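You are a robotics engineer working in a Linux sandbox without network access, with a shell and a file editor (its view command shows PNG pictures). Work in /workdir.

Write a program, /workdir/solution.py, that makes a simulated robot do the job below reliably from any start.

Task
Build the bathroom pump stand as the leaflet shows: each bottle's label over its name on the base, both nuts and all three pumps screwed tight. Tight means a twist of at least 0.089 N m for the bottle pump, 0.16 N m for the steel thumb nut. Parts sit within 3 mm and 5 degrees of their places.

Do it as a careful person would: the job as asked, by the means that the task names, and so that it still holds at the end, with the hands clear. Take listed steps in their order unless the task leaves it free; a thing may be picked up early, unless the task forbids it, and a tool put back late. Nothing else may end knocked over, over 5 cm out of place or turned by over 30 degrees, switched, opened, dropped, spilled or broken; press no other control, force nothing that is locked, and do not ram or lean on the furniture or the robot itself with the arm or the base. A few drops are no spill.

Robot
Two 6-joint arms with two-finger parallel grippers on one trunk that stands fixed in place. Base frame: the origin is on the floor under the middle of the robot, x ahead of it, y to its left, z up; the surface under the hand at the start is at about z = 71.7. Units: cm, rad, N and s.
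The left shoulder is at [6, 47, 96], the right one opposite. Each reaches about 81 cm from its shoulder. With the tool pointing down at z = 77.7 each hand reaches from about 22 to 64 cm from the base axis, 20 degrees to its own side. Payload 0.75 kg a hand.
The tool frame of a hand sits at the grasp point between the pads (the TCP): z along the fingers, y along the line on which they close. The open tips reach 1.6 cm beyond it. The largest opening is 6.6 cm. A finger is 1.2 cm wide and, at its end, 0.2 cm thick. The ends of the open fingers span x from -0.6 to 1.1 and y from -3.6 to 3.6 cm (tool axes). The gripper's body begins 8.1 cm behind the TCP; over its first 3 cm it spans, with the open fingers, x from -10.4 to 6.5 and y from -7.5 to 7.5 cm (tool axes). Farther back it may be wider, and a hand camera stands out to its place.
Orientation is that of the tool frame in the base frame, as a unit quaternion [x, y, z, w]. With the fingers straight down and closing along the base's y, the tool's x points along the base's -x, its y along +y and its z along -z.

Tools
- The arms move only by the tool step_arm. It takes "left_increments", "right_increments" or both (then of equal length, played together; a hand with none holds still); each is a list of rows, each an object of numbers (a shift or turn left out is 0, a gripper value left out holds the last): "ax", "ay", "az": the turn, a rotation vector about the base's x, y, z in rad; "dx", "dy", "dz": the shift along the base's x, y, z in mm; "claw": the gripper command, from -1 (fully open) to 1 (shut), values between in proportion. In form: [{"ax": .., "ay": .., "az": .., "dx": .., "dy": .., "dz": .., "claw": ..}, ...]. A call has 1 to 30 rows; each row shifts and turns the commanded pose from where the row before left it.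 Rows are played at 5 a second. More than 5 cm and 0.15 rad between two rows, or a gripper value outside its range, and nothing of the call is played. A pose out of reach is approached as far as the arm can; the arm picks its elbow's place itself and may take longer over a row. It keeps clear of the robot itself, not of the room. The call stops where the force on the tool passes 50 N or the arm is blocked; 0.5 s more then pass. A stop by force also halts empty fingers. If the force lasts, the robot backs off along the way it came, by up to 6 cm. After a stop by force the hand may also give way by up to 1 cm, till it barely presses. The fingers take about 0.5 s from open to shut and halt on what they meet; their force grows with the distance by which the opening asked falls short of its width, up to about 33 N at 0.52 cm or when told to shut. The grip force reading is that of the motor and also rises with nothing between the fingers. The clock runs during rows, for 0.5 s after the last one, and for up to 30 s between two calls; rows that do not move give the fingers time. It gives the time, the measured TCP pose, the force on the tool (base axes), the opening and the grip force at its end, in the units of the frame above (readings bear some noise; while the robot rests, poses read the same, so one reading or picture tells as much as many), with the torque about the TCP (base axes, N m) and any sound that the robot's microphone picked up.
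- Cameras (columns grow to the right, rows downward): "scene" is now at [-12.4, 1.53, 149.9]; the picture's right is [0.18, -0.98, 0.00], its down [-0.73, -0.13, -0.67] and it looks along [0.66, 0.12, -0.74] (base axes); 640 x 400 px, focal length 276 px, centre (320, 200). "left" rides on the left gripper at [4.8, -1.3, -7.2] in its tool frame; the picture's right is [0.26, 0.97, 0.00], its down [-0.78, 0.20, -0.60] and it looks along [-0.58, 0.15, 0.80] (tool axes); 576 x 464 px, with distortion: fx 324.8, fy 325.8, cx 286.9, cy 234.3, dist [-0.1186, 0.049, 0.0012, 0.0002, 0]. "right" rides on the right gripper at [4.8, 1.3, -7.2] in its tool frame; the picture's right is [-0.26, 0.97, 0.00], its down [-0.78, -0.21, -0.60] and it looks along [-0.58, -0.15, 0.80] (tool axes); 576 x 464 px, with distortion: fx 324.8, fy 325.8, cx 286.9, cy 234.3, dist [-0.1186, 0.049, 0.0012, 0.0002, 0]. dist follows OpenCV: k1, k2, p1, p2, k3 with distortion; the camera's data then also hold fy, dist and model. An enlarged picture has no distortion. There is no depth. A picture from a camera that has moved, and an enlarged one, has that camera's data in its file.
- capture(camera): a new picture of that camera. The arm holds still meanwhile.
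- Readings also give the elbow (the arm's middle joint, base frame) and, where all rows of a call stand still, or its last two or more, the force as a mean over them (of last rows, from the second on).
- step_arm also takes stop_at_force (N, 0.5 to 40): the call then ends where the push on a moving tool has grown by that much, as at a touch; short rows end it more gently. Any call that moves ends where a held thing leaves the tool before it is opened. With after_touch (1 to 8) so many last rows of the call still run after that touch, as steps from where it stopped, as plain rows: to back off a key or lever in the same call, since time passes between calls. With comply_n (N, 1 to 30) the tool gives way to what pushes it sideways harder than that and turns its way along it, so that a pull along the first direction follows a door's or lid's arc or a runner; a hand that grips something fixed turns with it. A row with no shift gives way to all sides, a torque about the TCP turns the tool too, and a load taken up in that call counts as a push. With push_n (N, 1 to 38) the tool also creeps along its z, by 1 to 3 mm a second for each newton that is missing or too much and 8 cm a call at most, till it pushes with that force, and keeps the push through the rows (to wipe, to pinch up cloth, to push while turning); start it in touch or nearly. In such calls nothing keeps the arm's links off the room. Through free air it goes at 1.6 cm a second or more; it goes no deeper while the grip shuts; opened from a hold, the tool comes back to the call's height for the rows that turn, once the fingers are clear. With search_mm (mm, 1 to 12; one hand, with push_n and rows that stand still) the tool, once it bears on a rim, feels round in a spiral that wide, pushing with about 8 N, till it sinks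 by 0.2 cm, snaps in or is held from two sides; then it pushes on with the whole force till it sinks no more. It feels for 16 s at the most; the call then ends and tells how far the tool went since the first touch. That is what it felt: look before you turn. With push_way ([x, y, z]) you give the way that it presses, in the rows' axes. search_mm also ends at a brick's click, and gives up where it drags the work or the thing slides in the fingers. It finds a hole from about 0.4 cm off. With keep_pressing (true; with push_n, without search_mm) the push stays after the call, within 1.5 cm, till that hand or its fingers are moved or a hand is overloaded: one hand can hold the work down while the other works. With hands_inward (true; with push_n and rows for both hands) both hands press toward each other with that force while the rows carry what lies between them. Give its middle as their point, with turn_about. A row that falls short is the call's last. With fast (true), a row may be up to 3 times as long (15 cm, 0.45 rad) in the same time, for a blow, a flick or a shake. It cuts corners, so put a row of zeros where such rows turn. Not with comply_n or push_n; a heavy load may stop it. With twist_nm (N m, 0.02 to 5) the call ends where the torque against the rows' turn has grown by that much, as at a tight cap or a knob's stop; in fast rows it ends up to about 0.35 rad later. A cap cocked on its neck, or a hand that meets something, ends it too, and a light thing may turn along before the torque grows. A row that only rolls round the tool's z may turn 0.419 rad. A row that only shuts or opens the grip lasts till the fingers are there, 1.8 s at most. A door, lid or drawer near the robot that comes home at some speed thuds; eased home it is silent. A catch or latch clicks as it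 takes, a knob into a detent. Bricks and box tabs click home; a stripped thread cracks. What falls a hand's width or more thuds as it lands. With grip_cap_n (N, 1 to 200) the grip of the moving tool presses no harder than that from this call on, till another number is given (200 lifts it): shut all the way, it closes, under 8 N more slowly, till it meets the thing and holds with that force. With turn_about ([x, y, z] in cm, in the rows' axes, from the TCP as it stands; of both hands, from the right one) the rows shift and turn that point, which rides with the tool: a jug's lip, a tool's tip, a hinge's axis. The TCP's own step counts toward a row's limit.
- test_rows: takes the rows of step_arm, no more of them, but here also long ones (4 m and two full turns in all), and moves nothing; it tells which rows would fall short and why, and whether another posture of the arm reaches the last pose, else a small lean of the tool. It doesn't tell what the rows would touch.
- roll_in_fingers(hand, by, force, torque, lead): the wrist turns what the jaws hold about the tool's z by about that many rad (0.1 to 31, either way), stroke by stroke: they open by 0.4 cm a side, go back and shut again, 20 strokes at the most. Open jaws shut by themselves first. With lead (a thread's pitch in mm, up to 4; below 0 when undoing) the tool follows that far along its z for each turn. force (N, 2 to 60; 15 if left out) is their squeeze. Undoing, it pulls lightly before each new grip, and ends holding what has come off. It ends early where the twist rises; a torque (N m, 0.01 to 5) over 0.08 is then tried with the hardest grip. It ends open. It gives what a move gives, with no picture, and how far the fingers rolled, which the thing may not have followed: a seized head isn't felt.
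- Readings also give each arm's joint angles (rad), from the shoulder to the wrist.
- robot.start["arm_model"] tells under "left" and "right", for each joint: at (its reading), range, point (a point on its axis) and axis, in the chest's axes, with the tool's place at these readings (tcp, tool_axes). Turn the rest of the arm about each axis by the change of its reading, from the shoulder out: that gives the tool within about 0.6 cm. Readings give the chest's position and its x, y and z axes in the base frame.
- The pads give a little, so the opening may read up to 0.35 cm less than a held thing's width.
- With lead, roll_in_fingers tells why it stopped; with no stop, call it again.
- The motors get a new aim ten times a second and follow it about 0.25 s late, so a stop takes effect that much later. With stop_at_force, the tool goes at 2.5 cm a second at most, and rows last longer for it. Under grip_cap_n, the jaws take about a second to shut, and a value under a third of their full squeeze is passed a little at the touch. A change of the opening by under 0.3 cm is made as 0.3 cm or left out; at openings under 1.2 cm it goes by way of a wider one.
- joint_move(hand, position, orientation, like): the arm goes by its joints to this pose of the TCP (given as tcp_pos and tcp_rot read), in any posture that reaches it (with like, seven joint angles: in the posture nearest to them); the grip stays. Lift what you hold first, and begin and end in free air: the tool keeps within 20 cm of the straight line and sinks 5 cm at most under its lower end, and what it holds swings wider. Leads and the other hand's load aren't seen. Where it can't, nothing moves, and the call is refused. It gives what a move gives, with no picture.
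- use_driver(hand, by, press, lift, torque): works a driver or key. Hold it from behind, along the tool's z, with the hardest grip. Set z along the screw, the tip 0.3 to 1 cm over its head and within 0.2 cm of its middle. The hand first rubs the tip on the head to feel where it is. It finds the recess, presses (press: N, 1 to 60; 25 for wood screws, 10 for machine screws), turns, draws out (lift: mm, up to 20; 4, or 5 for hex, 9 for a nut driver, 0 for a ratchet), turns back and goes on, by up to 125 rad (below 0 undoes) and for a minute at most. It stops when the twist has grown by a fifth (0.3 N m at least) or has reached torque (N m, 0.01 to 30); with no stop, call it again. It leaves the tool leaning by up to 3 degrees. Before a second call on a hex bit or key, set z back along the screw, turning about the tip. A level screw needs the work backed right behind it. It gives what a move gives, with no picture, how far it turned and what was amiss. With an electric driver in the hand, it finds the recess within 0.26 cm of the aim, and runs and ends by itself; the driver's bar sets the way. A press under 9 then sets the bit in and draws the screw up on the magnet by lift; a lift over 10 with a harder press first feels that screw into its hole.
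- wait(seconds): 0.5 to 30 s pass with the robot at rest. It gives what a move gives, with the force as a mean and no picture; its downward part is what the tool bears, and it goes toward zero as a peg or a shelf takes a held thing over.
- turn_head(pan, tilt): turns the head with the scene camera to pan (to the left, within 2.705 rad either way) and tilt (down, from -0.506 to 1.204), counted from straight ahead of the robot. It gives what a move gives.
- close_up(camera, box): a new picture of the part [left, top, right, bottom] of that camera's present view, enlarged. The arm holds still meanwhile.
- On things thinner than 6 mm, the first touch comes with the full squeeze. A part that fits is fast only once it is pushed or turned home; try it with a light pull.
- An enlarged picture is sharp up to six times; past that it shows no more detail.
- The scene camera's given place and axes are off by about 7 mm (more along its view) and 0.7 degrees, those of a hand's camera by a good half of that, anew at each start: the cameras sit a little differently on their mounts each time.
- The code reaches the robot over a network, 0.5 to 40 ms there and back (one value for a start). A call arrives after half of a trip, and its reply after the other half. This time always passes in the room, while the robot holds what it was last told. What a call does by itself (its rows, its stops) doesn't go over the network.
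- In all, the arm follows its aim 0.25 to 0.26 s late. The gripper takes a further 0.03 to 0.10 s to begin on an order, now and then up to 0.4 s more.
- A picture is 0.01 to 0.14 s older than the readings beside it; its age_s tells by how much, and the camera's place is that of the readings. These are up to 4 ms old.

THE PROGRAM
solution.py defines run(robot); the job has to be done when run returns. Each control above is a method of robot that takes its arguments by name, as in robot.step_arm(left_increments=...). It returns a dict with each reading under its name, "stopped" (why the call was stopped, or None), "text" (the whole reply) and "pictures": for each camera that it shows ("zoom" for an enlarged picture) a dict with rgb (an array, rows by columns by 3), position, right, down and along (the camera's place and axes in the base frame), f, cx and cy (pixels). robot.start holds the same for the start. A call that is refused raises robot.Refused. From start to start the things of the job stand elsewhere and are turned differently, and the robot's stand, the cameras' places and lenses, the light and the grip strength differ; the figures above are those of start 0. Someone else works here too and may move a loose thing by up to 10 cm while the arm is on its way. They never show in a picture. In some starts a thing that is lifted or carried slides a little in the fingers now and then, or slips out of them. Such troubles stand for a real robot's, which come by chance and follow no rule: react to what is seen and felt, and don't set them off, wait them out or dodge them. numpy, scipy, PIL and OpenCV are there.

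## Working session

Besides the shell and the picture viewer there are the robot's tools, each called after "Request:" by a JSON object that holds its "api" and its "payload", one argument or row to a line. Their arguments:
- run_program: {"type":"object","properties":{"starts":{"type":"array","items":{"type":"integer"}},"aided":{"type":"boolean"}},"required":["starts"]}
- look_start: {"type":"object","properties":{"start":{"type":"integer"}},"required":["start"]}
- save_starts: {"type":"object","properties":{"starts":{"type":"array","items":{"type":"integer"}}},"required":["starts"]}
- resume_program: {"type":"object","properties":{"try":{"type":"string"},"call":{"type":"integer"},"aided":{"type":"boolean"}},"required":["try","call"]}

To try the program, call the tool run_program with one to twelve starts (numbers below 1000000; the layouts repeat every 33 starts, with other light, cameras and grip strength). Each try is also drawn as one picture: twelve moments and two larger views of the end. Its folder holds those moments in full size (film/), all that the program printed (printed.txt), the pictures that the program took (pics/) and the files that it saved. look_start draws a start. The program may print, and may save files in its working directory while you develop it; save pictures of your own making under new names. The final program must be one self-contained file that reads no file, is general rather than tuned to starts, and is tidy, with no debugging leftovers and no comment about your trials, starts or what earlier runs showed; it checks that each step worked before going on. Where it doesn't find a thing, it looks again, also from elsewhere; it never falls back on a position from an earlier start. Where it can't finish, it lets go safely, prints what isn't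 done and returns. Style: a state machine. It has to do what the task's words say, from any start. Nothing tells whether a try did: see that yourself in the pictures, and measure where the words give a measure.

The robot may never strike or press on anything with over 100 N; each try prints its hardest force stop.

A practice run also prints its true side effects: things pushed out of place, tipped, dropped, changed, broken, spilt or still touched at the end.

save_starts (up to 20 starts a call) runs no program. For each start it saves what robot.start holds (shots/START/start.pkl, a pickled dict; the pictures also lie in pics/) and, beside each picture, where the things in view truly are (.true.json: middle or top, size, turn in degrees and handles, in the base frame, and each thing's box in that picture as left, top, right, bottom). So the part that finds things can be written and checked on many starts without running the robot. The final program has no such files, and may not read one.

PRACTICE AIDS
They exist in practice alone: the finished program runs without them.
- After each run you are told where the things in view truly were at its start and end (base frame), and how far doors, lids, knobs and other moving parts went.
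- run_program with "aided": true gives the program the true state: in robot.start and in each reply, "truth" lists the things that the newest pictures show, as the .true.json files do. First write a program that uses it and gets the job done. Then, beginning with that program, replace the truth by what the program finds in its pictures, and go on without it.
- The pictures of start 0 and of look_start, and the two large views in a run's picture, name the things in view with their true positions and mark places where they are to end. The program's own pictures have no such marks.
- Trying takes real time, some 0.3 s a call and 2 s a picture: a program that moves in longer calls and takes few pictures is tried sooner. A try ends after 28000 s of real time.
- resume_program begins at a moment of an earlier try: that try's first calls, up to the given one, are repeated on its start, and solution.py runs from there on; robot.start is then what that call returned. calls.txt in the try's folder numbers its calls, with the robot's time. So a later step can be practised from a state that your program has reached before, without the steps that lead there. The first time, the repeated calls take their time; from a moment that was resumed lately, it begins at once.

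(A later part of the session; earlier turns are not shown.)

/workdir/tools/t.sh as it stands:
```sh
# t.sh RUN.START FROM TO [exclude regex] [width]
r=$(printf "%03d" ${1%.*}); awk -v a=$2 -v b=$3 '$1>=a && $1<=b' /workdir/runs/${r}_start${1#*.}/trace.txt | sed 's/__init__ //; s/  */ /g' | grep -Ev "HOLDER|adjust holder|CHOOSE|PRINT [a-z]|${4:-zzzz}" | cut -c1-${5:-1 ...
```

View /workdir/v/a.png

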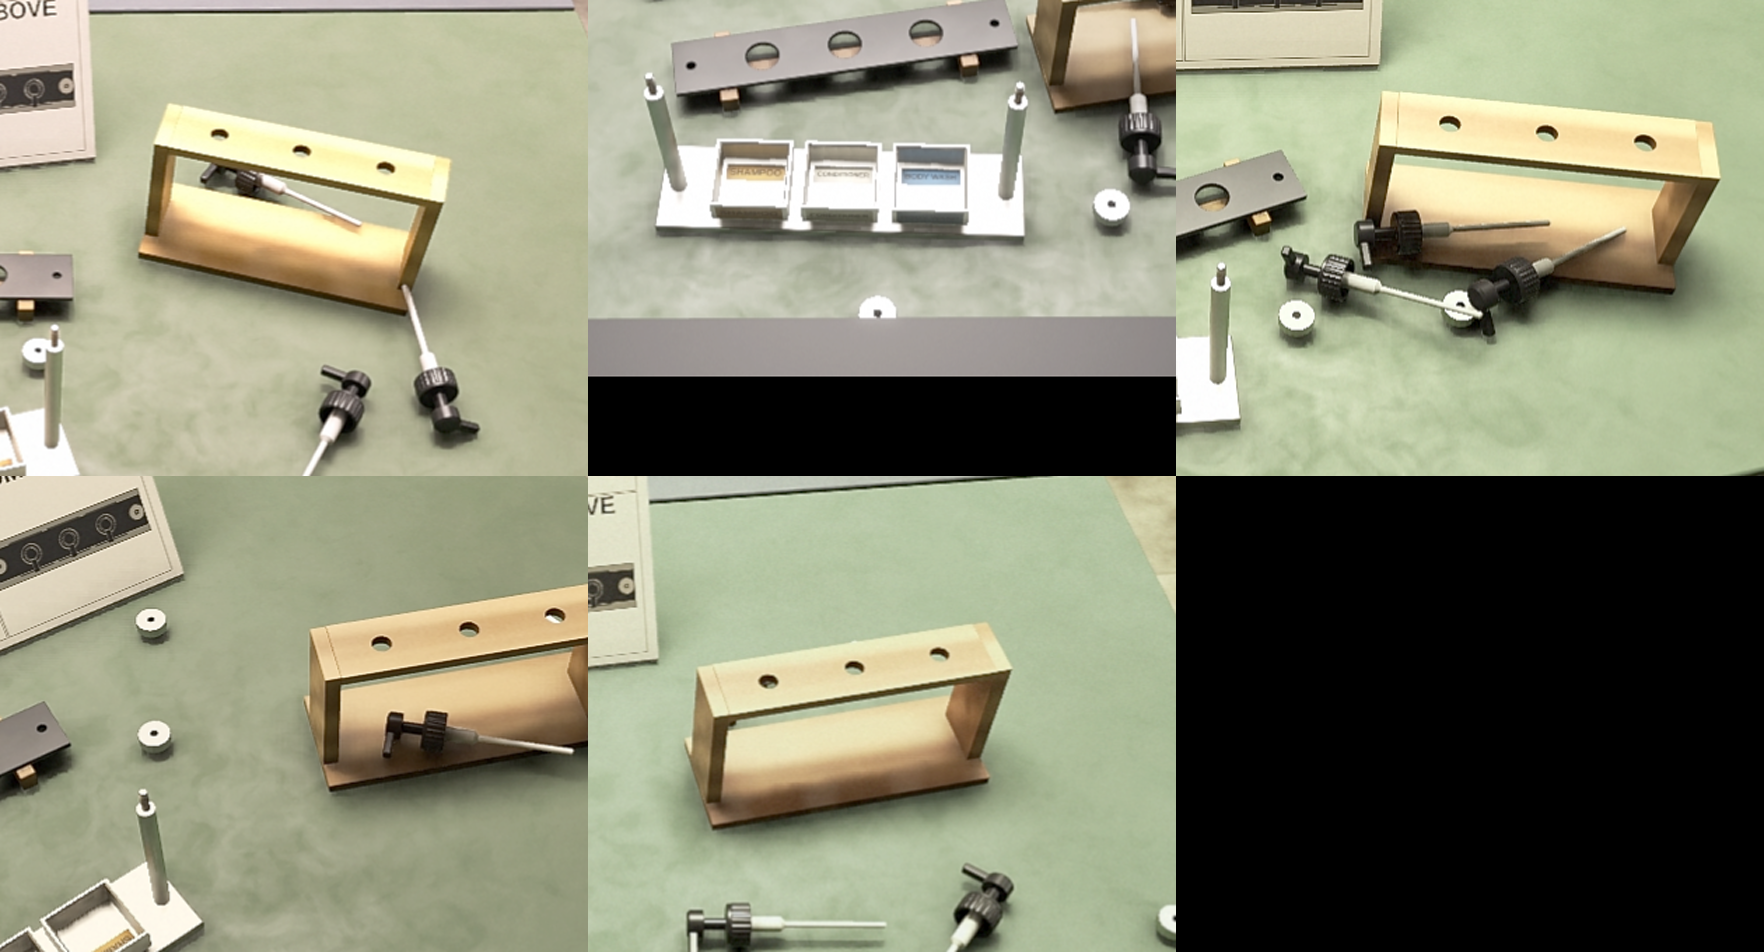

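```bash
cd /workdir && sh tools/t.sh 33.7 935 950 'fit<|lower|twist|steer|see_' 150; grep -E 'examine pump' runs/033_start7/trace.txt | cut -c1-130; echo == 13; sh tools/t.sh 33.13 45 110 'fit<|lower|twist|steer|see_|EXAMINE|EXPLORE' 190 | sed 's/leaflet.*shampoo[^ ]*//' | head -24; echo == 16; sh tools/t.sh 33.16 45 142 'fit<|lower|twist|steer|see_|EXAMINE|EXPLORE|REVIEW|RECOVER' 190 | sed 's/leaflet.*shampoo[^ ]*//' | head -24
```

```text
 937 1000 screw 2.61 True total 13.0 tight True idle 0.112 
 941 1002 fit_mounted pump1 (-6.31,0.01,12.96 y-11.6 t1.9) TRUE z12.9 y-11 t0 
 941 1002 REVIEW pump1
 947 1002 find leaflet(79,17) holder(63,-21) base(38,9) pump2(70,-20) 
 947 1002 route pump2 None 
 947 1002 blockers pump2: ['holder'] 
 947 1002 route holder aside None 
 947 1002 blockers holder: ['pump2'] 
 947 1002 route pump2 aside None 
 947 1002 blockers pump2: ['holder'] 
 947 1002 route holder aside None 
 947 1002 route pump2 bold None 
 947 1002 GIVE_UP -
 947 1002 FINISH -
 948 1010 PRINT Not done: the pump isn't in place
  85    127  examine pump0 (43.97,-23.03,73.41 y-29.3 t90.1) ERR[ 0.27  0.71 -0.05] y60 t90 w0.00 frontTrue 
  89    132  examine pump1 (47.77,-30.89,73.35 y-176.1 t90.0) ERR[ 0.51  0.73 -0.12] y-87 t90 w0.00 frontTrue 
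  97    141  examine pump2 (69.82,-19.58,73.37 y55.8 t89.9) ERR[ 0.21  0.99 -0.08] y145 t90 w0.00 frontTrue 
== 13
 45 64 calibrate True (32.53,3.94,72.37 y-92.1 t0.0) ERR[ 0.13 -0.06 -0.03] y-92 t0 pockets [ 6.25 0. -6.25] scene d[0.10 0.06 -1.14|-0.3 0.6 0.2] cpu7
 45 64 REVIEW -
 51 64 find  plate(44,4) nut0(31,-15) nut1? pump0(37,-17) pump1(45,-31) pump2? cpu9
 53 76 find  plate(44,4) nut0(31,-15) nut1(49,-21) pump0(37,-17) pump1(45,-31) pump2(50,-20) 
 57 80 examine pump2 (49.84,-20.27,74.67 y-85.2 t89.2) ERR[ 0.12 -0.02 -0.14] y10 t90 w0.00 frontTrue 
 61 86 examine nut1 None w0.00 frontTrue 
 61 86 RECOVER nut1
 62 90 REVIEW nut1
 68 90 find  plate(44,4) nut0(31,-15) nut1? pump0(37,-17) pump1(45,-31) pump2(50,-20) 
 70 94 find  plate(44,4) nut0(31,-15) nut1? pump0(37,-17) pump1(45,-31) pump2(50,-20) 
 72 96 find  plate(44,4) nut0(31,-15) nut1? pump0(37,-17) pump1(45,-31) pump2(50,-20) 
 74 99 find  plate(44,4) nut0(31,-15) nut1? pump0(37,-17) pump1(45,-31) pump2(50,-20) 
 76 102 find  plate(44,4) nut0(31,-15) nut1(44,10) pump0(37,-17) pump1(45,-31) pump2(50,-20) 
 80 107 examine holder (45.77,-21.77,72.35 y100.0 t0.1) ERR[ 0.17 -0.07 -0.1 ] y-80 t0 w0.00 frontTrue 
 84 111 examine pump0 (37.42,-17.43,73.86 y176.5 t89.7) ERR[ 0.17 -0.01 -0.11] y-94 t90 w0.00 frontTrue 
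 88 115 examine pump1 (43.77,-30.47,74.68 y78.3 t89.6) ERR[ 0.02 0.03 -0.08] y168 t90 w0.00 frontTrue 
 92 120 examine nut0 (30.90,-14.75,72.30 y0.0 t0.2) ERR[ 0.1 0.05 -0.1 ] y55 t0 w0.00 frontTrue 
 97 129 examine plate (44.41,3.98,73.87 y99.7 t0.0) ERR[ 0.11 -0.02 -0.08] y-80 t0 w0.00 frontTrue 
 101 134 examine nut1 (44.43,3.89,72.59 y0.0 t0.1) ERR[21.83 2.49 0.19] y151 t0 w0.00 frontTrue 
 105 140 examine conditioner (45.95,33.01,72.27 y-161.7 t0.3) ERR[ 0.28 -0.01 -0.13] y-156 t0 w0.57 frontTrue 
 109 145 examine shampoo (32.98,29.89,72.31 y108.8 t0.1) ERR[ 0.29 -0.01 -0.09] y113 t0 w-0.30 frontTrue 
== 16
 45 64 calibrate True (26.28,12.40,72.26 y-115.0 t0.0) ERR[ 0.48 -0.2 -0.04] y-114 t0 pockets [ 6.25 0. -6.25] scene d[-0.26 -0.39 -0.63|-0.2 0.1 0.8] cpu7
 51 64 find  plate(50,18) nut0(36,-40) nut1(26,8) pump0(36,-26) pump1(36,-10) pump2? cpu8
 53 76 find  plate(50,18) nut0(36,-40) nut1(26,8) pump0(36,-26) pump1(36,-10) pump2(60,-12) 
 57 80 examine holder (52.17,-17.56,72.34 y100.8 t0.4) ERR[ 0.2 -0.38 -0.01] y-78 t0 w0.00 frontTrue 
 61 86 examine nut0 (36.17,-40.05,72.25 y-0.0 t0.1) ERR[-0.03 -0.25 -0.05] y-71 t0 w0.00 frontTrue 
 65 89 examine pump0 (36.05,-25.45,74.06 y-39.0 t93.3) ERR[ 0.1 -0.19 0.38] y52 t90 w0.00 frontTrue 
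 69 93 examine pump1 (36.13,-9.51,73.79 y88.6 t89.9) ERR[ 0.25 -0.29 -0.04] y179 t90 w0.00 frontTrue 
 73 99 examine pump2 (59.73,-12.05,73.72 y117.1 t89.2) ERR[ 0.22 -0.58 -0.17] y-153 t90 w0.00 frontTrue 
 78 108 examine plate (50.22,17.43,73.72 y98.6 t0.2) ERR[ 0.52 -0.57 -0.13] y-81 t0 w0.00 frontTrue 
 82 112 examine conditioner (35.30,35.73,72.16 y-70.5 t0.1) ERR[ 0.81 -0.38 -0.14] y-70 t0 w0.14 frontTrue 
 86 117 examine nut1 None w0.00 frontTrue 
 93 121 find  plate(50,17) nut0(36,-40) nut1? pump0(36,-25) pump1(36,-10) pump2(60,-12) 
 95 126 find  plate(50,17) nut0(36,-40) nut1? pump0(36,-25) pump1(36,-10) pump2(60,-12) 
 97 127 find  plate(50,17) nut0(36,-40) nut1? pump0(36,-25) pump1(36,-10) pump2(60,-12) 
 99 131 find  plate(50,17) nut0(36,-40) nut1(54,9) pump0(36,-25) pump1(36,-10) pump2(60,-12) 
 103 134 examine nut1 None w0.00 frontTrue 
 110 138 find  plate(50,17) nut0(36,-40) nut1? pump0(36,-25) pump1(36,-10) pump2(60,-12) 
 112 142 find  plate(50,17) nut0(36,-40) nut1? pump0(36,-25) pump1(36,-10) pump2(60,-12) 
 114 144 find  plate(50,17) nut0(36,-40) nut1(51,11) pump0(36,-25) pump1(36,-10) pump2(60,-12) 
 118 150 examine body (48.25,56.64,72.22 y-22.1 t0.4) ERR[ 1.2 -0.64 -0.08] y-17 t0 w-0.24 frontTrue 
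 122 155 examine shampoo (24.29,61.81,72.24 y-79.2 t0.2) ERR[ 1.22 -0.39 -0.06] y-80 t0 w0.69 frontTrue 
 126 160 examine nut1 None w0.00 frontTrue 
 133 164 find  plate(50,17) nut0(36,-40) nut1? pump0(36,-25) pump1(36,-10) pump2(60,-12) 
 135 168 find  plate(50,17) nut0(36,-40) nut1(50,18) pump0(36,-25) pump1(36,-10) pump2(60,-12) 
```

```bash
cd /workdir && wc -l src/* && ls runs | tail -15 && ls tools dev
```

```text
   266 src/a_geometry.py
   169 src/b_parts.py
   180 src/c_view.py
   117 src/d_search.py
   350 src/e_arm.py
   223 src/f_world.py
   355 src/g_plan.py
   526 src/h_eyes.py
   498 src/i_job.py
  2684 total
032_start19
032_start3
032_start5
033_start1
033_start11
033_start13
033_start14
033_start15
033_start16
033_start2
033_start4
033_start6
033_start7
033_start8
033_start9
dev:
a_cal.py
a_fric.py
a_fric2.py
a_fric3.py
base0.py
cache
cal0.pkl
e1.py
e2.py
e3.py
e4.py
e5.py
f_1.py
fr_1.py
fr_2.py
fr_3.py
fr_4.py
jt.py
kin0.py
lib.py
m_base.py
m_base2.py
m_base3.py
m_cal.py
m_cal2.py
m_parts.py
mos.py
mosaic.py
p_1.py
p_2.py
pics.py
q_1.py
q_2.py
q_3.py
q_4.py
q_5.py
r_1.py
r_2.py
rec.py
rp.py
s_1.py
s_2.py
s_3.py
s_4.py
s_5.py
s_6.py
s_7.py
s_col.py
s_leaf.py
st0.pkl
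sv.py
t1.py
t2.py
t_cal.py
trace.py
tw.py
v0.py
vis0.py
x0.py
x1.py
x2.py
x3.py
x4.py
x5.py
x6.py
x7.py
y1.py
y1a.py

tools:
bak.sh
bm.sh
build.py
crop.py
ed.py
f.sh
g.py
lay.py
m.sh
mont.py
pic.py
snap.py
t.sh
x.sh
```

```bash
cd /workdir && sh tools/bak.sh e; cat src/a_geometry.py src/b_parts.py
```

```text
"""Builds the bathroom pump stand: three bottles, the collar plate, two nuts, three pumps.

Lengths are in cm, angles in rad; a pose is a 4 x 4 matrix in the robot's base frame.
"""
import collections
import contextlib
import enum
import functools
import itertools

import cv2
import numpy as np
from scipy.optimize import least_squares
from scipy.sparse.csgraph import dijkstra
from scipy.spatial import ConvexHull
from scipy.spatial.transform import Rotation

# ---------------------------------------------------------------------------------------------
# Geometry
# ---------------------------------------------------------------------------------------------

PI = np.pi
UP = np.array([0.0, 0.0, 1.0])
norm = np.linalg.norm
rad = np.radians


def pose(place=(0, 0, 0), axes=np.eye(3)):
    result = np.eye(4)
    result[:3, :3], result[:3, 3] = axes, place
    return result


def shift(x=0.0, y=0.0, z=0.0):
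    return pose((x, y, z))


def turn_x(angle):
    c, s = np.cos(angle), np.sin(angle)
    return np.array([[1, 0, 0, 0], [0, c, -s, 0], [0, s, c, 0], [0, 0, 0, 1]])


def turn_y(angle):
    c, s = np.cos(angle), np.sin(angle)
    return np.array([[c, 0, s, 0], [0, 1, 0, 0], [-s, 0, c, 0], [0, 0, 0, 1]])


def turn_z(angle):
    c, s = np.cos(angle), np.sin(angle)
    return np.array([[c, -s, 0, 0], [s, c, 0, 0], [0, 0, 1, 0], [0, 0, 0, 1]])


def inv(m):
    return pose(-m[:3, :3].T @ m[:3, 3], m[:3, :3].T)


def from_vector(v):
    """The pose of a shift and a rotation vector."""
    return pose(v[:3], cv2.Rodrigues(np.array(v[3:6], float))[0])


def to_vector(m):
    return np.r_[m[:3, 3], Rotation.from_matrix(m[:3, :3]).as_rotvec()]


def nudged(m, v):
    """The pose m shifted by v[:3] and turned by v[3:] about its own origin, in outer axes."""
    return pose(m[:3, 3] + v[:3], from_vector(v)[:3, :3] @ m[:3, :3])


def difference(a, b):
    """The nudge that takes pose b to pose a."""
    return to_vector(pose(a[:3, 3] - b[:3, 3], a[:3, :3] @ b[:3, :3].T))


def lever(m, pivot):
    """The matrix that tells a nudge of pose m as a nudge of the pivot, in the pivot's own axes."""
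    result = np.eye(6)
    result[:3, 3:] = np.cross(np.eye(3), pivot[:3, 3] - m[:3, 3]).T
    return np.kron(np.eye(2), pivot[:3, :3].T) @ result


def put(m, points):
    return np.asarray(points, float) @ m[:3, :3].T + m[:3, 3]


def unit(v):
    return v / (norm(v, axis=-1, keepdims=True) + 1e-12)


def wrap(angle, period=2 * PI):
    return (angle + period / 2) % period - period / 2


def heading(v):
    return np.arctan2(v[1], v[0])


def angle_between(a, b):
    return np.arccos(np.clip(unit(a) @ unit(b), -1, 1))


def spaced(a, b, step):
    """Points from a to b, both included, no farther apart than step."""
    a, b = np.asarray(a, float), np.asarray(b, float)
    return np.linspace(a, b, int(np.ceil(norm(b - a) / step - 1e-9)) + 1)


def levelled(m):
    """The pose m with its z axis set upright."""
    return pose(m[:3, 3]) @ turn_z(heading(m[:3, 0]))


def box_corners(low, high):
    return np.array(list(itertools.product(*zip(low, high))), float)


def disc_corners(x, y, z, radius, count=12):
    angle = np.arange(count) * 2 * PI / count
    return np.c_[x + radius * np.cos(angle), y + radius * np.sin(angle), np.full(count, z)]


class Solid:
    """A union of convex pieces, kept as their planes and as points along their edges."""

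    def __init__(self, pieces, where, planes, starts, points):
        self.pieces, self.where = pieces, where
        self.planes, self.starts, self.points = planes, starts, points
        self.low, self.high = points.min(0), points.max(0)

    @classmethod
    def around(cls, pieces, step=0.6):
        """The solid whose pieces are the hulls of these sets of corners."""
        planes, points = [], []
        for corners in pieces:
            hull = ConvexHull(corners)
            flat = hull.equations.round(5)
            planes.append(np.unique(flat, axis=0))
            for face, neighbours in enumerate(hull.neighbors):
                for k, other in enumerate(neighbours):
                    if other > face and (flat[face] != flat[other]).any():
                        points.append(spaced(*hull.points[np.delete(hull.simplices[face], k)], step))
        points = np.vstack(points)
        _, keep = np.unique(np.round(points / (0.4 * step)), axis=0, return_index=True)
        points = np.vstack([points[keep], *pieces])
        starts = np.cumsum([0] + [len(p) for p in planes[:-1]])
        return cls(pieces, np.eye(4), np.vstack(planes), starts, np.unique(points.round(3), axis=0))

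    def at(self, m):
        return Solid(self.pieces, m @ self.where, self.planes @ inv(m), self.starts, put(m, self.points))

    def distance(self, points):
        """A lower bound of each point's distance; below zero inside."""
        beyond = self.planes[:, :3] @ points.T + self.planes[:, 3:]
        return np.maximum.reduceat(beyond, self.starts).min(0)

    @property
    def corners(self):
        return put(self.where, np.vstack(self.pieces))

    @property
    def cores(self):
        return put(self.where, [piece.mean(0) for piece in self.pieces])

    def gap(self, other, limit):
        """The room between two solids, or limit where there is more."""
        if (self.low > other.high + limit).any() or (other.low > self.high + limit).any():
            return limit
        least = limit
        for a, b in ((self, other), (other, self)):
            near = b.points[((b.points > a.low - limit) & (b.points < a.high + limit)).all(1)]
            if len(near):
                least = min(least, a.distance(near).min())
        return least

    def clashes(self, other):
        """Tells whether two solids lie deeper in each other than errors of sight can explain."""
        return min(*self.distance(other.cores), *other.distance(self.cores)) < -0.35 or self.gap(other, 0) < -0.7

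    def hides(self, points, eye, shrink=0.04):
        """Tells for each point whether the solid lies between it and the eye."""
        start = self.planes[:, :3] @ points.T + self.planes[:, 3:] + shrink
        end = self.planes[:, :3] @ eye[:, None] + self.planes[:, 3:] + shrink
        falls = start > end
        crossing = start / np.where(falls, start - end, start - end - 1e-9)
        enter = np.maximum.reduceat(np.where(falls, crossing, 0), self.starts)
        leave = np.minimum.reduceat(np.where(falls, 1, crossing), self.starts)
        return (np.maximum(enter, 0) < np.minimum(leave, 1)).any(0)


class Shape:
    """A thing's form: convex pieces, and samples of the edges that it shows in pictures.

    A sample's tone is 1 where the thing is brighter than what lies beyond the edge, -1 where
    it is darker, and 0 where it may be either. dark holds places that always look dark.
    """

    def __init__(self, step=0.6):
        self.pieces, self.rows, self.step, self.dark = [], [], step, np.zeros((0, 3))

    @classmethod
    def joined(cls, members):
        """One shape out of several, each given with its pose."""
        result = cls(1.5)
        for shape, where in members:
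            place, along, outward, rest = np.split(shape.table, (3, 6, 9), axis=1)
            result.pieces += [put(where, piece) for piece in shape.pieces]
            result.rows += list(np.c_[put(where, place), along @ where[:3, :3].T, outward @ where[:3, :3].T, rest])
        return result

    def box(self, low, high):
        self.pieces.append(box_corners(low, high))

    def cylinder(self, x, y, low, high, radius, count=12):
        self.pieces.append(np.vstack([disc_corners(x, y, z, radius, count) for z in (low, high)]))

    def line(self, a, b, outward, count, tone=0, radius=0.0):
        a, b = np.array(a, float), np.array(b, float)
        for t in 0.05 + 0.9 * (np.arange(count) + 0.5) / count:
            self.rows.append(np.r_[a + t * (b - a), unit(b - a), outward, radius, tone])

    def frame(self, x, y, z, half_x, half_y, count_x, count_y, tone=0):
        for s in (-1, 1):
            edge_x, edge_y = x + s * half_x, y + s * half_y
            self.line((x - half_x, edge_y, z), (x + half_x, edge_y, z), (0, s, 0), count_x, tone)
            self.line((edge_x, y - half_y, z), (edge_x, y + half_y, z), (s, 0, 0), count_y, tone)

    def ring(self, x, y, z, radius, count, tone=0):
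        for u, v, _ in disc_corners(0, 0, 0, 1, count):
            self.rows.append(np.r_[x + radius * u, y + radius * v, z, -v, u, 0, u, v, 0, 0, tone])

    def rod(self, a, b, radius, count, tone=0):
        """The two outlines of a round rod, which depend on where it is seen from."""
        for s in (-1, 1):
            self.line(a, b, (0, 0, 0), count, tone, s * radius)

    def solid(self):
        return Solid.around(self.pieces, self.step)

    def table(self):
        return np.array(self.rows)

    def edges(self, eye):
        """Place, direction, outward direction and tone of the samples that face this eye."""
        place, along, outward, radius, tone = np.split(self.table, (3, 6, 9, 10), axis=1)
        sight = eye - place
        sight -= along * (sight * along).sum(1, keepdims=True)
        sine = np.clip(radius / (norm(sight, axis=1, keepdims=True) + 1e-9), -1, 1)
        side = np.cross(along, unit(sight))
        place = place + radius * (unit(sight) * sine + side * np.sqrt(1 - sine ** 2))
        shown = ~self.solid.hides(place, eye)
        return place[shown], along[shown], (outward + side * np.sign(radius))[shown], tone[shown, 0]

    def outline(self, where, camera):
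        """Place, slope of the sight line, outward normal and tone of the samples facing a camera."""
        place, along, outward, tone = self.edges(put(inv(where), camera[:3, 3]))
        seen = inv(camera) @ where
        local, along, outward = put(seen, place), along @ seen[:3, :3].T, outward @ seen[:3, :3].T
        slope = local[:, :2] / np.maximum(local[:, 2:], 1e-3)
        tangent = along[:, :2] - slope * along[:, 2:]
        normal = unit(tangent[:, ::-1] * (1, -1))
        lean = ((outward[:, :2] - slope * outward[:, 2:]) * normal).sum(1, keepdims=True)
        keep = norm(tangent, axis=1) > 0.2
        return put(where, place[keep]), slope[keep], np.where(lean < 0, -normal, normal)[keep], tone[keep]


# ---------------------------------------------------------------------------------------------
# The things' forms. Each stands on z = 0; the base's front, a label and a spout face -y.
# ---------------------------------------------------------------------------------------------

POCKET_PITCH, POCKET_FLOOR, POCKET_RIM = 6.25, 0.62, 2.65
POST_X, POST_TOP, STUD_TOP = 11.6, 12.0, 13.8
BOTTLE_HALF, BOTTLE_SHOULDER, BOTTLE_TOP, NECK_RADIUS = 2.3, 11.3, 13.4, 1.16
PLATE_THICKNESS, REST_HEIGHT = 0.5, 1.58
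NUT_RADIUS, NUT_TOP = 1.2, 1.4
TUBE_END, COLLAR_RADIUS, COLLAR_TOP, PUMP_TOP, SPOUT_Z, SPOUT_END = -9.8, 1.5, 1.6, 4.4, 4.0, 2.93


def base_shape():
    shape = Shape()
    shape.box((-12.8, -3.35, 0), (12.8, 3.35, POCKET_FLOOR))
    shape.frame(0, 0, POCKET_FLOOR, 12.79, 3.3, 30, 14, 1)
    for x in (-POST_X, POST_X):
        shape.cylinder(x, 0, POCKET_FLOOR, POST_TOP, 0.59, 8)
        shape.cylinder(x, 0, POST_TOP, STUD_TOP, 0.22, 6)
        shape.rod((x, 0, 1.6), (x, 0, POST_TOP), 0.59, 16)
        shape.rod((x, 0, POST_TOP), (x, 0, 13.6), 0.285, 4)
        shape.ring(x, 0, POST_TOP, 0.59, 24, 1)
        shape.ring(x, 0, STUD_TOP, 0.2, 12, 1)
    for x in (-POCKET_PITCH, 0, POCKET_PITCH):
        shape.frame(x, 0, POCKET_RIM, 2.715, 2.715, 8, 8, 1)
        shape.frame(x, 0, POCKET_RIM, 2.51, 2.51, 6, 6, -1)
        shape.frame(x, 0, POCKET_FLOOR, 2.39, 2.39, 4, 4, 1)
        for s in (-2.54, 2.54):
            shape.box((x + s - 0.15, -2.69, POCKET_FLOOR), (x + s + 0.15, 2.69, POCKET_RIM - 0.1))
            shape.box((x - 2.69, s - 0.15, POCKET_FLOOR), (x + 2.69, s + 0.15, POCKET_RIM - 0.1))
    return shape


def bottle_shape(creases=False):
    """The bottle; its rounded creases are too soft for a fit, but help a first search."""
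    shape, r = Shape(), 0.36
    c, brim = BOTTLE_HALF - r, BOTTLE_SHOULDER - 0.7 * r
    corners = list(itertools.product((-c, c), repeat=2))
    shape.pieces.append(np.vstack([disc_corners(x, y, z, r, 8) for x, y in corners for z in (0, brim + 0.1)]
                                  + [disc_corners(0, 0, 11.62, 1.1, 4)]))
    shape.cylinder(0, 0, BOTTLE_SHOULDER, BOTTLE_TOP, NECK_RADIUS)
    for x, y in corners:
        shape.rod((x, y, 0.5), (x, y, brim), r, 14)
    for s in (-c, c):
        shape.rod((-c, s, brim), (c, s, brim), r, 8)
        shape.rod((s, -c, brim), (s, c, brim), r, 8)
    shape.frame(0, 0, 0.1, BOTTLE_HALF - 0.03, BOTTLE_HALF - 0.03, 6, 6)
    shape.rod((0, 0, 11.66), (0, 0, BOTTLE_TOP), NECK_RADIUS, 5)
    shape.ring(0, 0, BOTTLE_TOP, NECK_RADIUS, 24, 1)
    shape.ring(0, 0, BOTTLE_TOP, 0.88, 24, -1)
    if creases:
        shape.frame(0, 0, BOTTLE_SHOULDER, 2.2, 2.2, 12, 12)
        for x, y in itertools.product((-2.2, 2.2), repeat=2):
            shape.line((x, y, 0.5), (x, y, brim), (x, y, 0), 12)
    return shape


def plate_shape():
    shape = Shape()
    webs = (-14.1, -POCKET_PITCH, 0, POCKET_PITCH, 14.1)
    for s in (-1, 1):
        shape.box((-12.8, s * 1.2, 0), (12.8, s * 2.4, PLATE_THICKNESS))
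        for a, b in zip(webs, webs[1:]):
            section = ((a + 1.35, -0.1), (b - 1.35, -0.1), (max(a + 0.6, -12.8), 1.3), (min(b - 0.6, 12.8), 1.3))
            shape.pieces.append(np.array([(x, s * y, z) for x, y in section for z in (0, PLATE_THICKNESS)]))
    shape.frame(0, 0, PLATE_THICKNESS, 12.8, 2.4, 30, 8)
    shape.frame(0, 0, 0, 12.8, 2.4, 30, 8)
    for x in (-POCKET_PITCH, 0, POCKET_PITCH):
        shape.ring(x, 0, PLATE_THICKNESS, 1.28, 24)
    for x in (-POST_X, POST_X):
        shape.ring(x, 0, PLATE_THICKNESS, 0.38, 12)
    return shape


def nut_shape():
    shape = Shape(0.4)
    shape.cylinder(0, 0, 0.4, NUT_TOP, NUT_RADIUS, 24)
    shape.cylinder(0, 0, 0, 0.4, 0.7)
    shape.ring(0, 0, NUT_TOP, NUT_RADIUS, 32)
    shape.ring(0, 0, NUT_TOP, 0.34, 16)
    shape.ring(0, 0, 0.4, NUT_RADIUS, 24)
    return shape


def pump_shape(sketch=False, spout=False):
    """The pump, with the lower rim of its collar at z = 0; its sketch serves for a first search."""
    shape, pale = Shape(0.4), 1 if sketch else 0
    for low, high, radius, count, tone in ((TUBE_END, -2.6, 0.22, 20, pale), (-2.2, 0, 0.56, 5, pale),
                                           (0, COLLAR_TOP, COLLAR_RADIUS, 5, -1), (COLLAR_TOP, 3.3, 0.44, 3, -1),
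                                           (3.3, PUMP_TOP, 1.03, 3, -1)):
        shape.cylinder(0, 0, low, high, radius, 16 if radius > 1 else 8)
        shape.rod((0, 0, low), (0, 0, high), radius, count, tone)
    for z, radius, count in ((0, COLLAR_RADIUS, 12), (COLLAR_TOP - 0.03, COLLAR_RADIUS - 0.03, 12), (3.3, 1.03, 8),
                             (PUMP_TOP - 0.15, 1.03, 8)):
        shape.ring(0, 0, z, radius, count if sketch else 2 * count)
    shape.dark = np.vstack([disc_corners(0, 0, z, radius, 4) for z, radius in ((0.5, 0.9), (1.1, 0.9), (3.9, 0.5))])
    if not sketch:
        shape.ring(0, 0, TUBE_END, 0.22, 6)
        shape.ring(0, 0, PUMP_TOP, 0.9, 16)
    if spout:
        ends = [disc_corners(0, 0, z, 0.4, 8) for z in (0, SPOUT_END)]
        shape.pieces.append(put(shift(z=SPOUT_Z) @ turn_x(PI / 2), np.vstack(ends)))
        shape.rod((0, -SPOUT_END, SPOUT_Z), (0, -1.1, SPOUT_Z), 0.4, 8, -1)
    return shape


def holder_shape():
    shape = Shape(0.8)
    shape.box((-11.25, -4.47, 0), (11.25, 4.47, 0.6))
    shape.box((-11.25, -2.5, 9.85), (11.25, 2.5, 10.7))
    for z, half_y in ((0, 4.47), (0.6, 4.47), (9.85, 2.5), (10.7, 2.5)):
        shape.frame(0, 0, z, 11.25, half_y, 20, 6)
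    for s in (-1, 1):
        shape.box((s * 10.65 - 0.6, -2.5, 0.6), (s * 10.65 + 0.6, 2.5, 9.85))
        for x, y in itertools.product((10.05, 11.25), (-2.5, 2.5)):
            shape.line((s * x, y, 0.6), (s * x, y, 9.85), (0, y, 0), 8)
    for x in (-6.55, 0, 6.55):
        shape.ring(x, 0, 10.7, 0.73, 12)
    return shape


def rest_shape():
    shape = Shape(0.8)
    shape.box((-9.6, -1.0, 0), (9.6, 1.0, 0.6))
    for x in (-9.6, 8.2):
        shape.box((x, -3.2, 0), (x + 1.4, 3.2, REST_HEIGHT))
    return shape


def leaflet_shape():
    shape = Shape(1.5)
    section = ((-9.75, 0), (-9.75, 0.6), (5.6, 26.6), (9.7, 26.6), (9.7, 0))
    shape.pieces.append(np.array([(x, y, z) for x in (-21, 21) for y, z in section]))
    shape.line((-21, -9.75, 0.6), (21, -9.75, 0.6), (0, -1, 0), 30, 1)
    for x in (-21, 21):
        shape.line((x, -9.75, 0.6), (x, -4.3, 9.8), (x, 0, 0), 15, 1)
    return shape


BASE, BOTTLE, PLATE, NUT = base_shape(), bottle_shape(), plate_shape(), nut_shape()
PUMP, PUMP_BODY, PUMP_SKETCH = pump_shape(spout=True), pump_shape(), pump_shape(sketch=True)
CREASED_BOTTLE, HOLDER, REST, LEAFLET = bottle_shape(creases=True), holder_shape(), rest_shape(), leaflet_shape()

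PAD_X = 0.35
# A finger's sections: z, x from and to, and how far its inner and outer face lie beyond the opening.
FINGER = ((1.6, -0.15, 0.87, 0.0, 0.28), (-3.0, -1.8, 1.8, 0.3, 2.2), (-4.2, -2.8, 2.8, 0.3, 2.7),
          (-8.1, -2.8, 2.8, 0.3, 3.2))


@functools.lru_cache(None)
def fingers_solid(opening):
    pieces = []
    for s in (-1, 1):
        sections = [box_corners((x0, s * (opening / 2 + y0), z), (x1, s * (opening / 2 + y1), z))[::2]
                    for z, x0, x1, y0, y1 in FINGER]
        pieces += [np.vstack(pair) for pair in zip(sections, sections[1:])]
    return Solid.around(pieces, 0.5)


PALM = Solid.around([box_corners((-3.2, -7.5, -11.5), (3.2, 7.5, -8.1)),
                     box_corners((-10.4, -2.4, -14.5), (0, 2.4, -8.1)),
                     box_corners((3.0, -3.2, -11.0), (6.5, 3.2, -5.6)),
                     box_corners((-3.5, -3.5, -23.0), (3.5, 3.5, -11.5))], 1.0)
FOREARM_SOLID = Solid.around([box_corners((-3.5, -3.5, -3), (3.5, 3.5, 32))], 1.5)
# The deck that carries the arms, and their feet; z counts from the shoulders' height.
DECK = Solid.around([box_corners((-25, -64, -36), (17.2, 64, -12.5))]
                    + [np.vstack([disc_corners(6, y, z, 7.5) for z in (-12.5, 4)]) for y in (-47, 47)], 2.0)
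```

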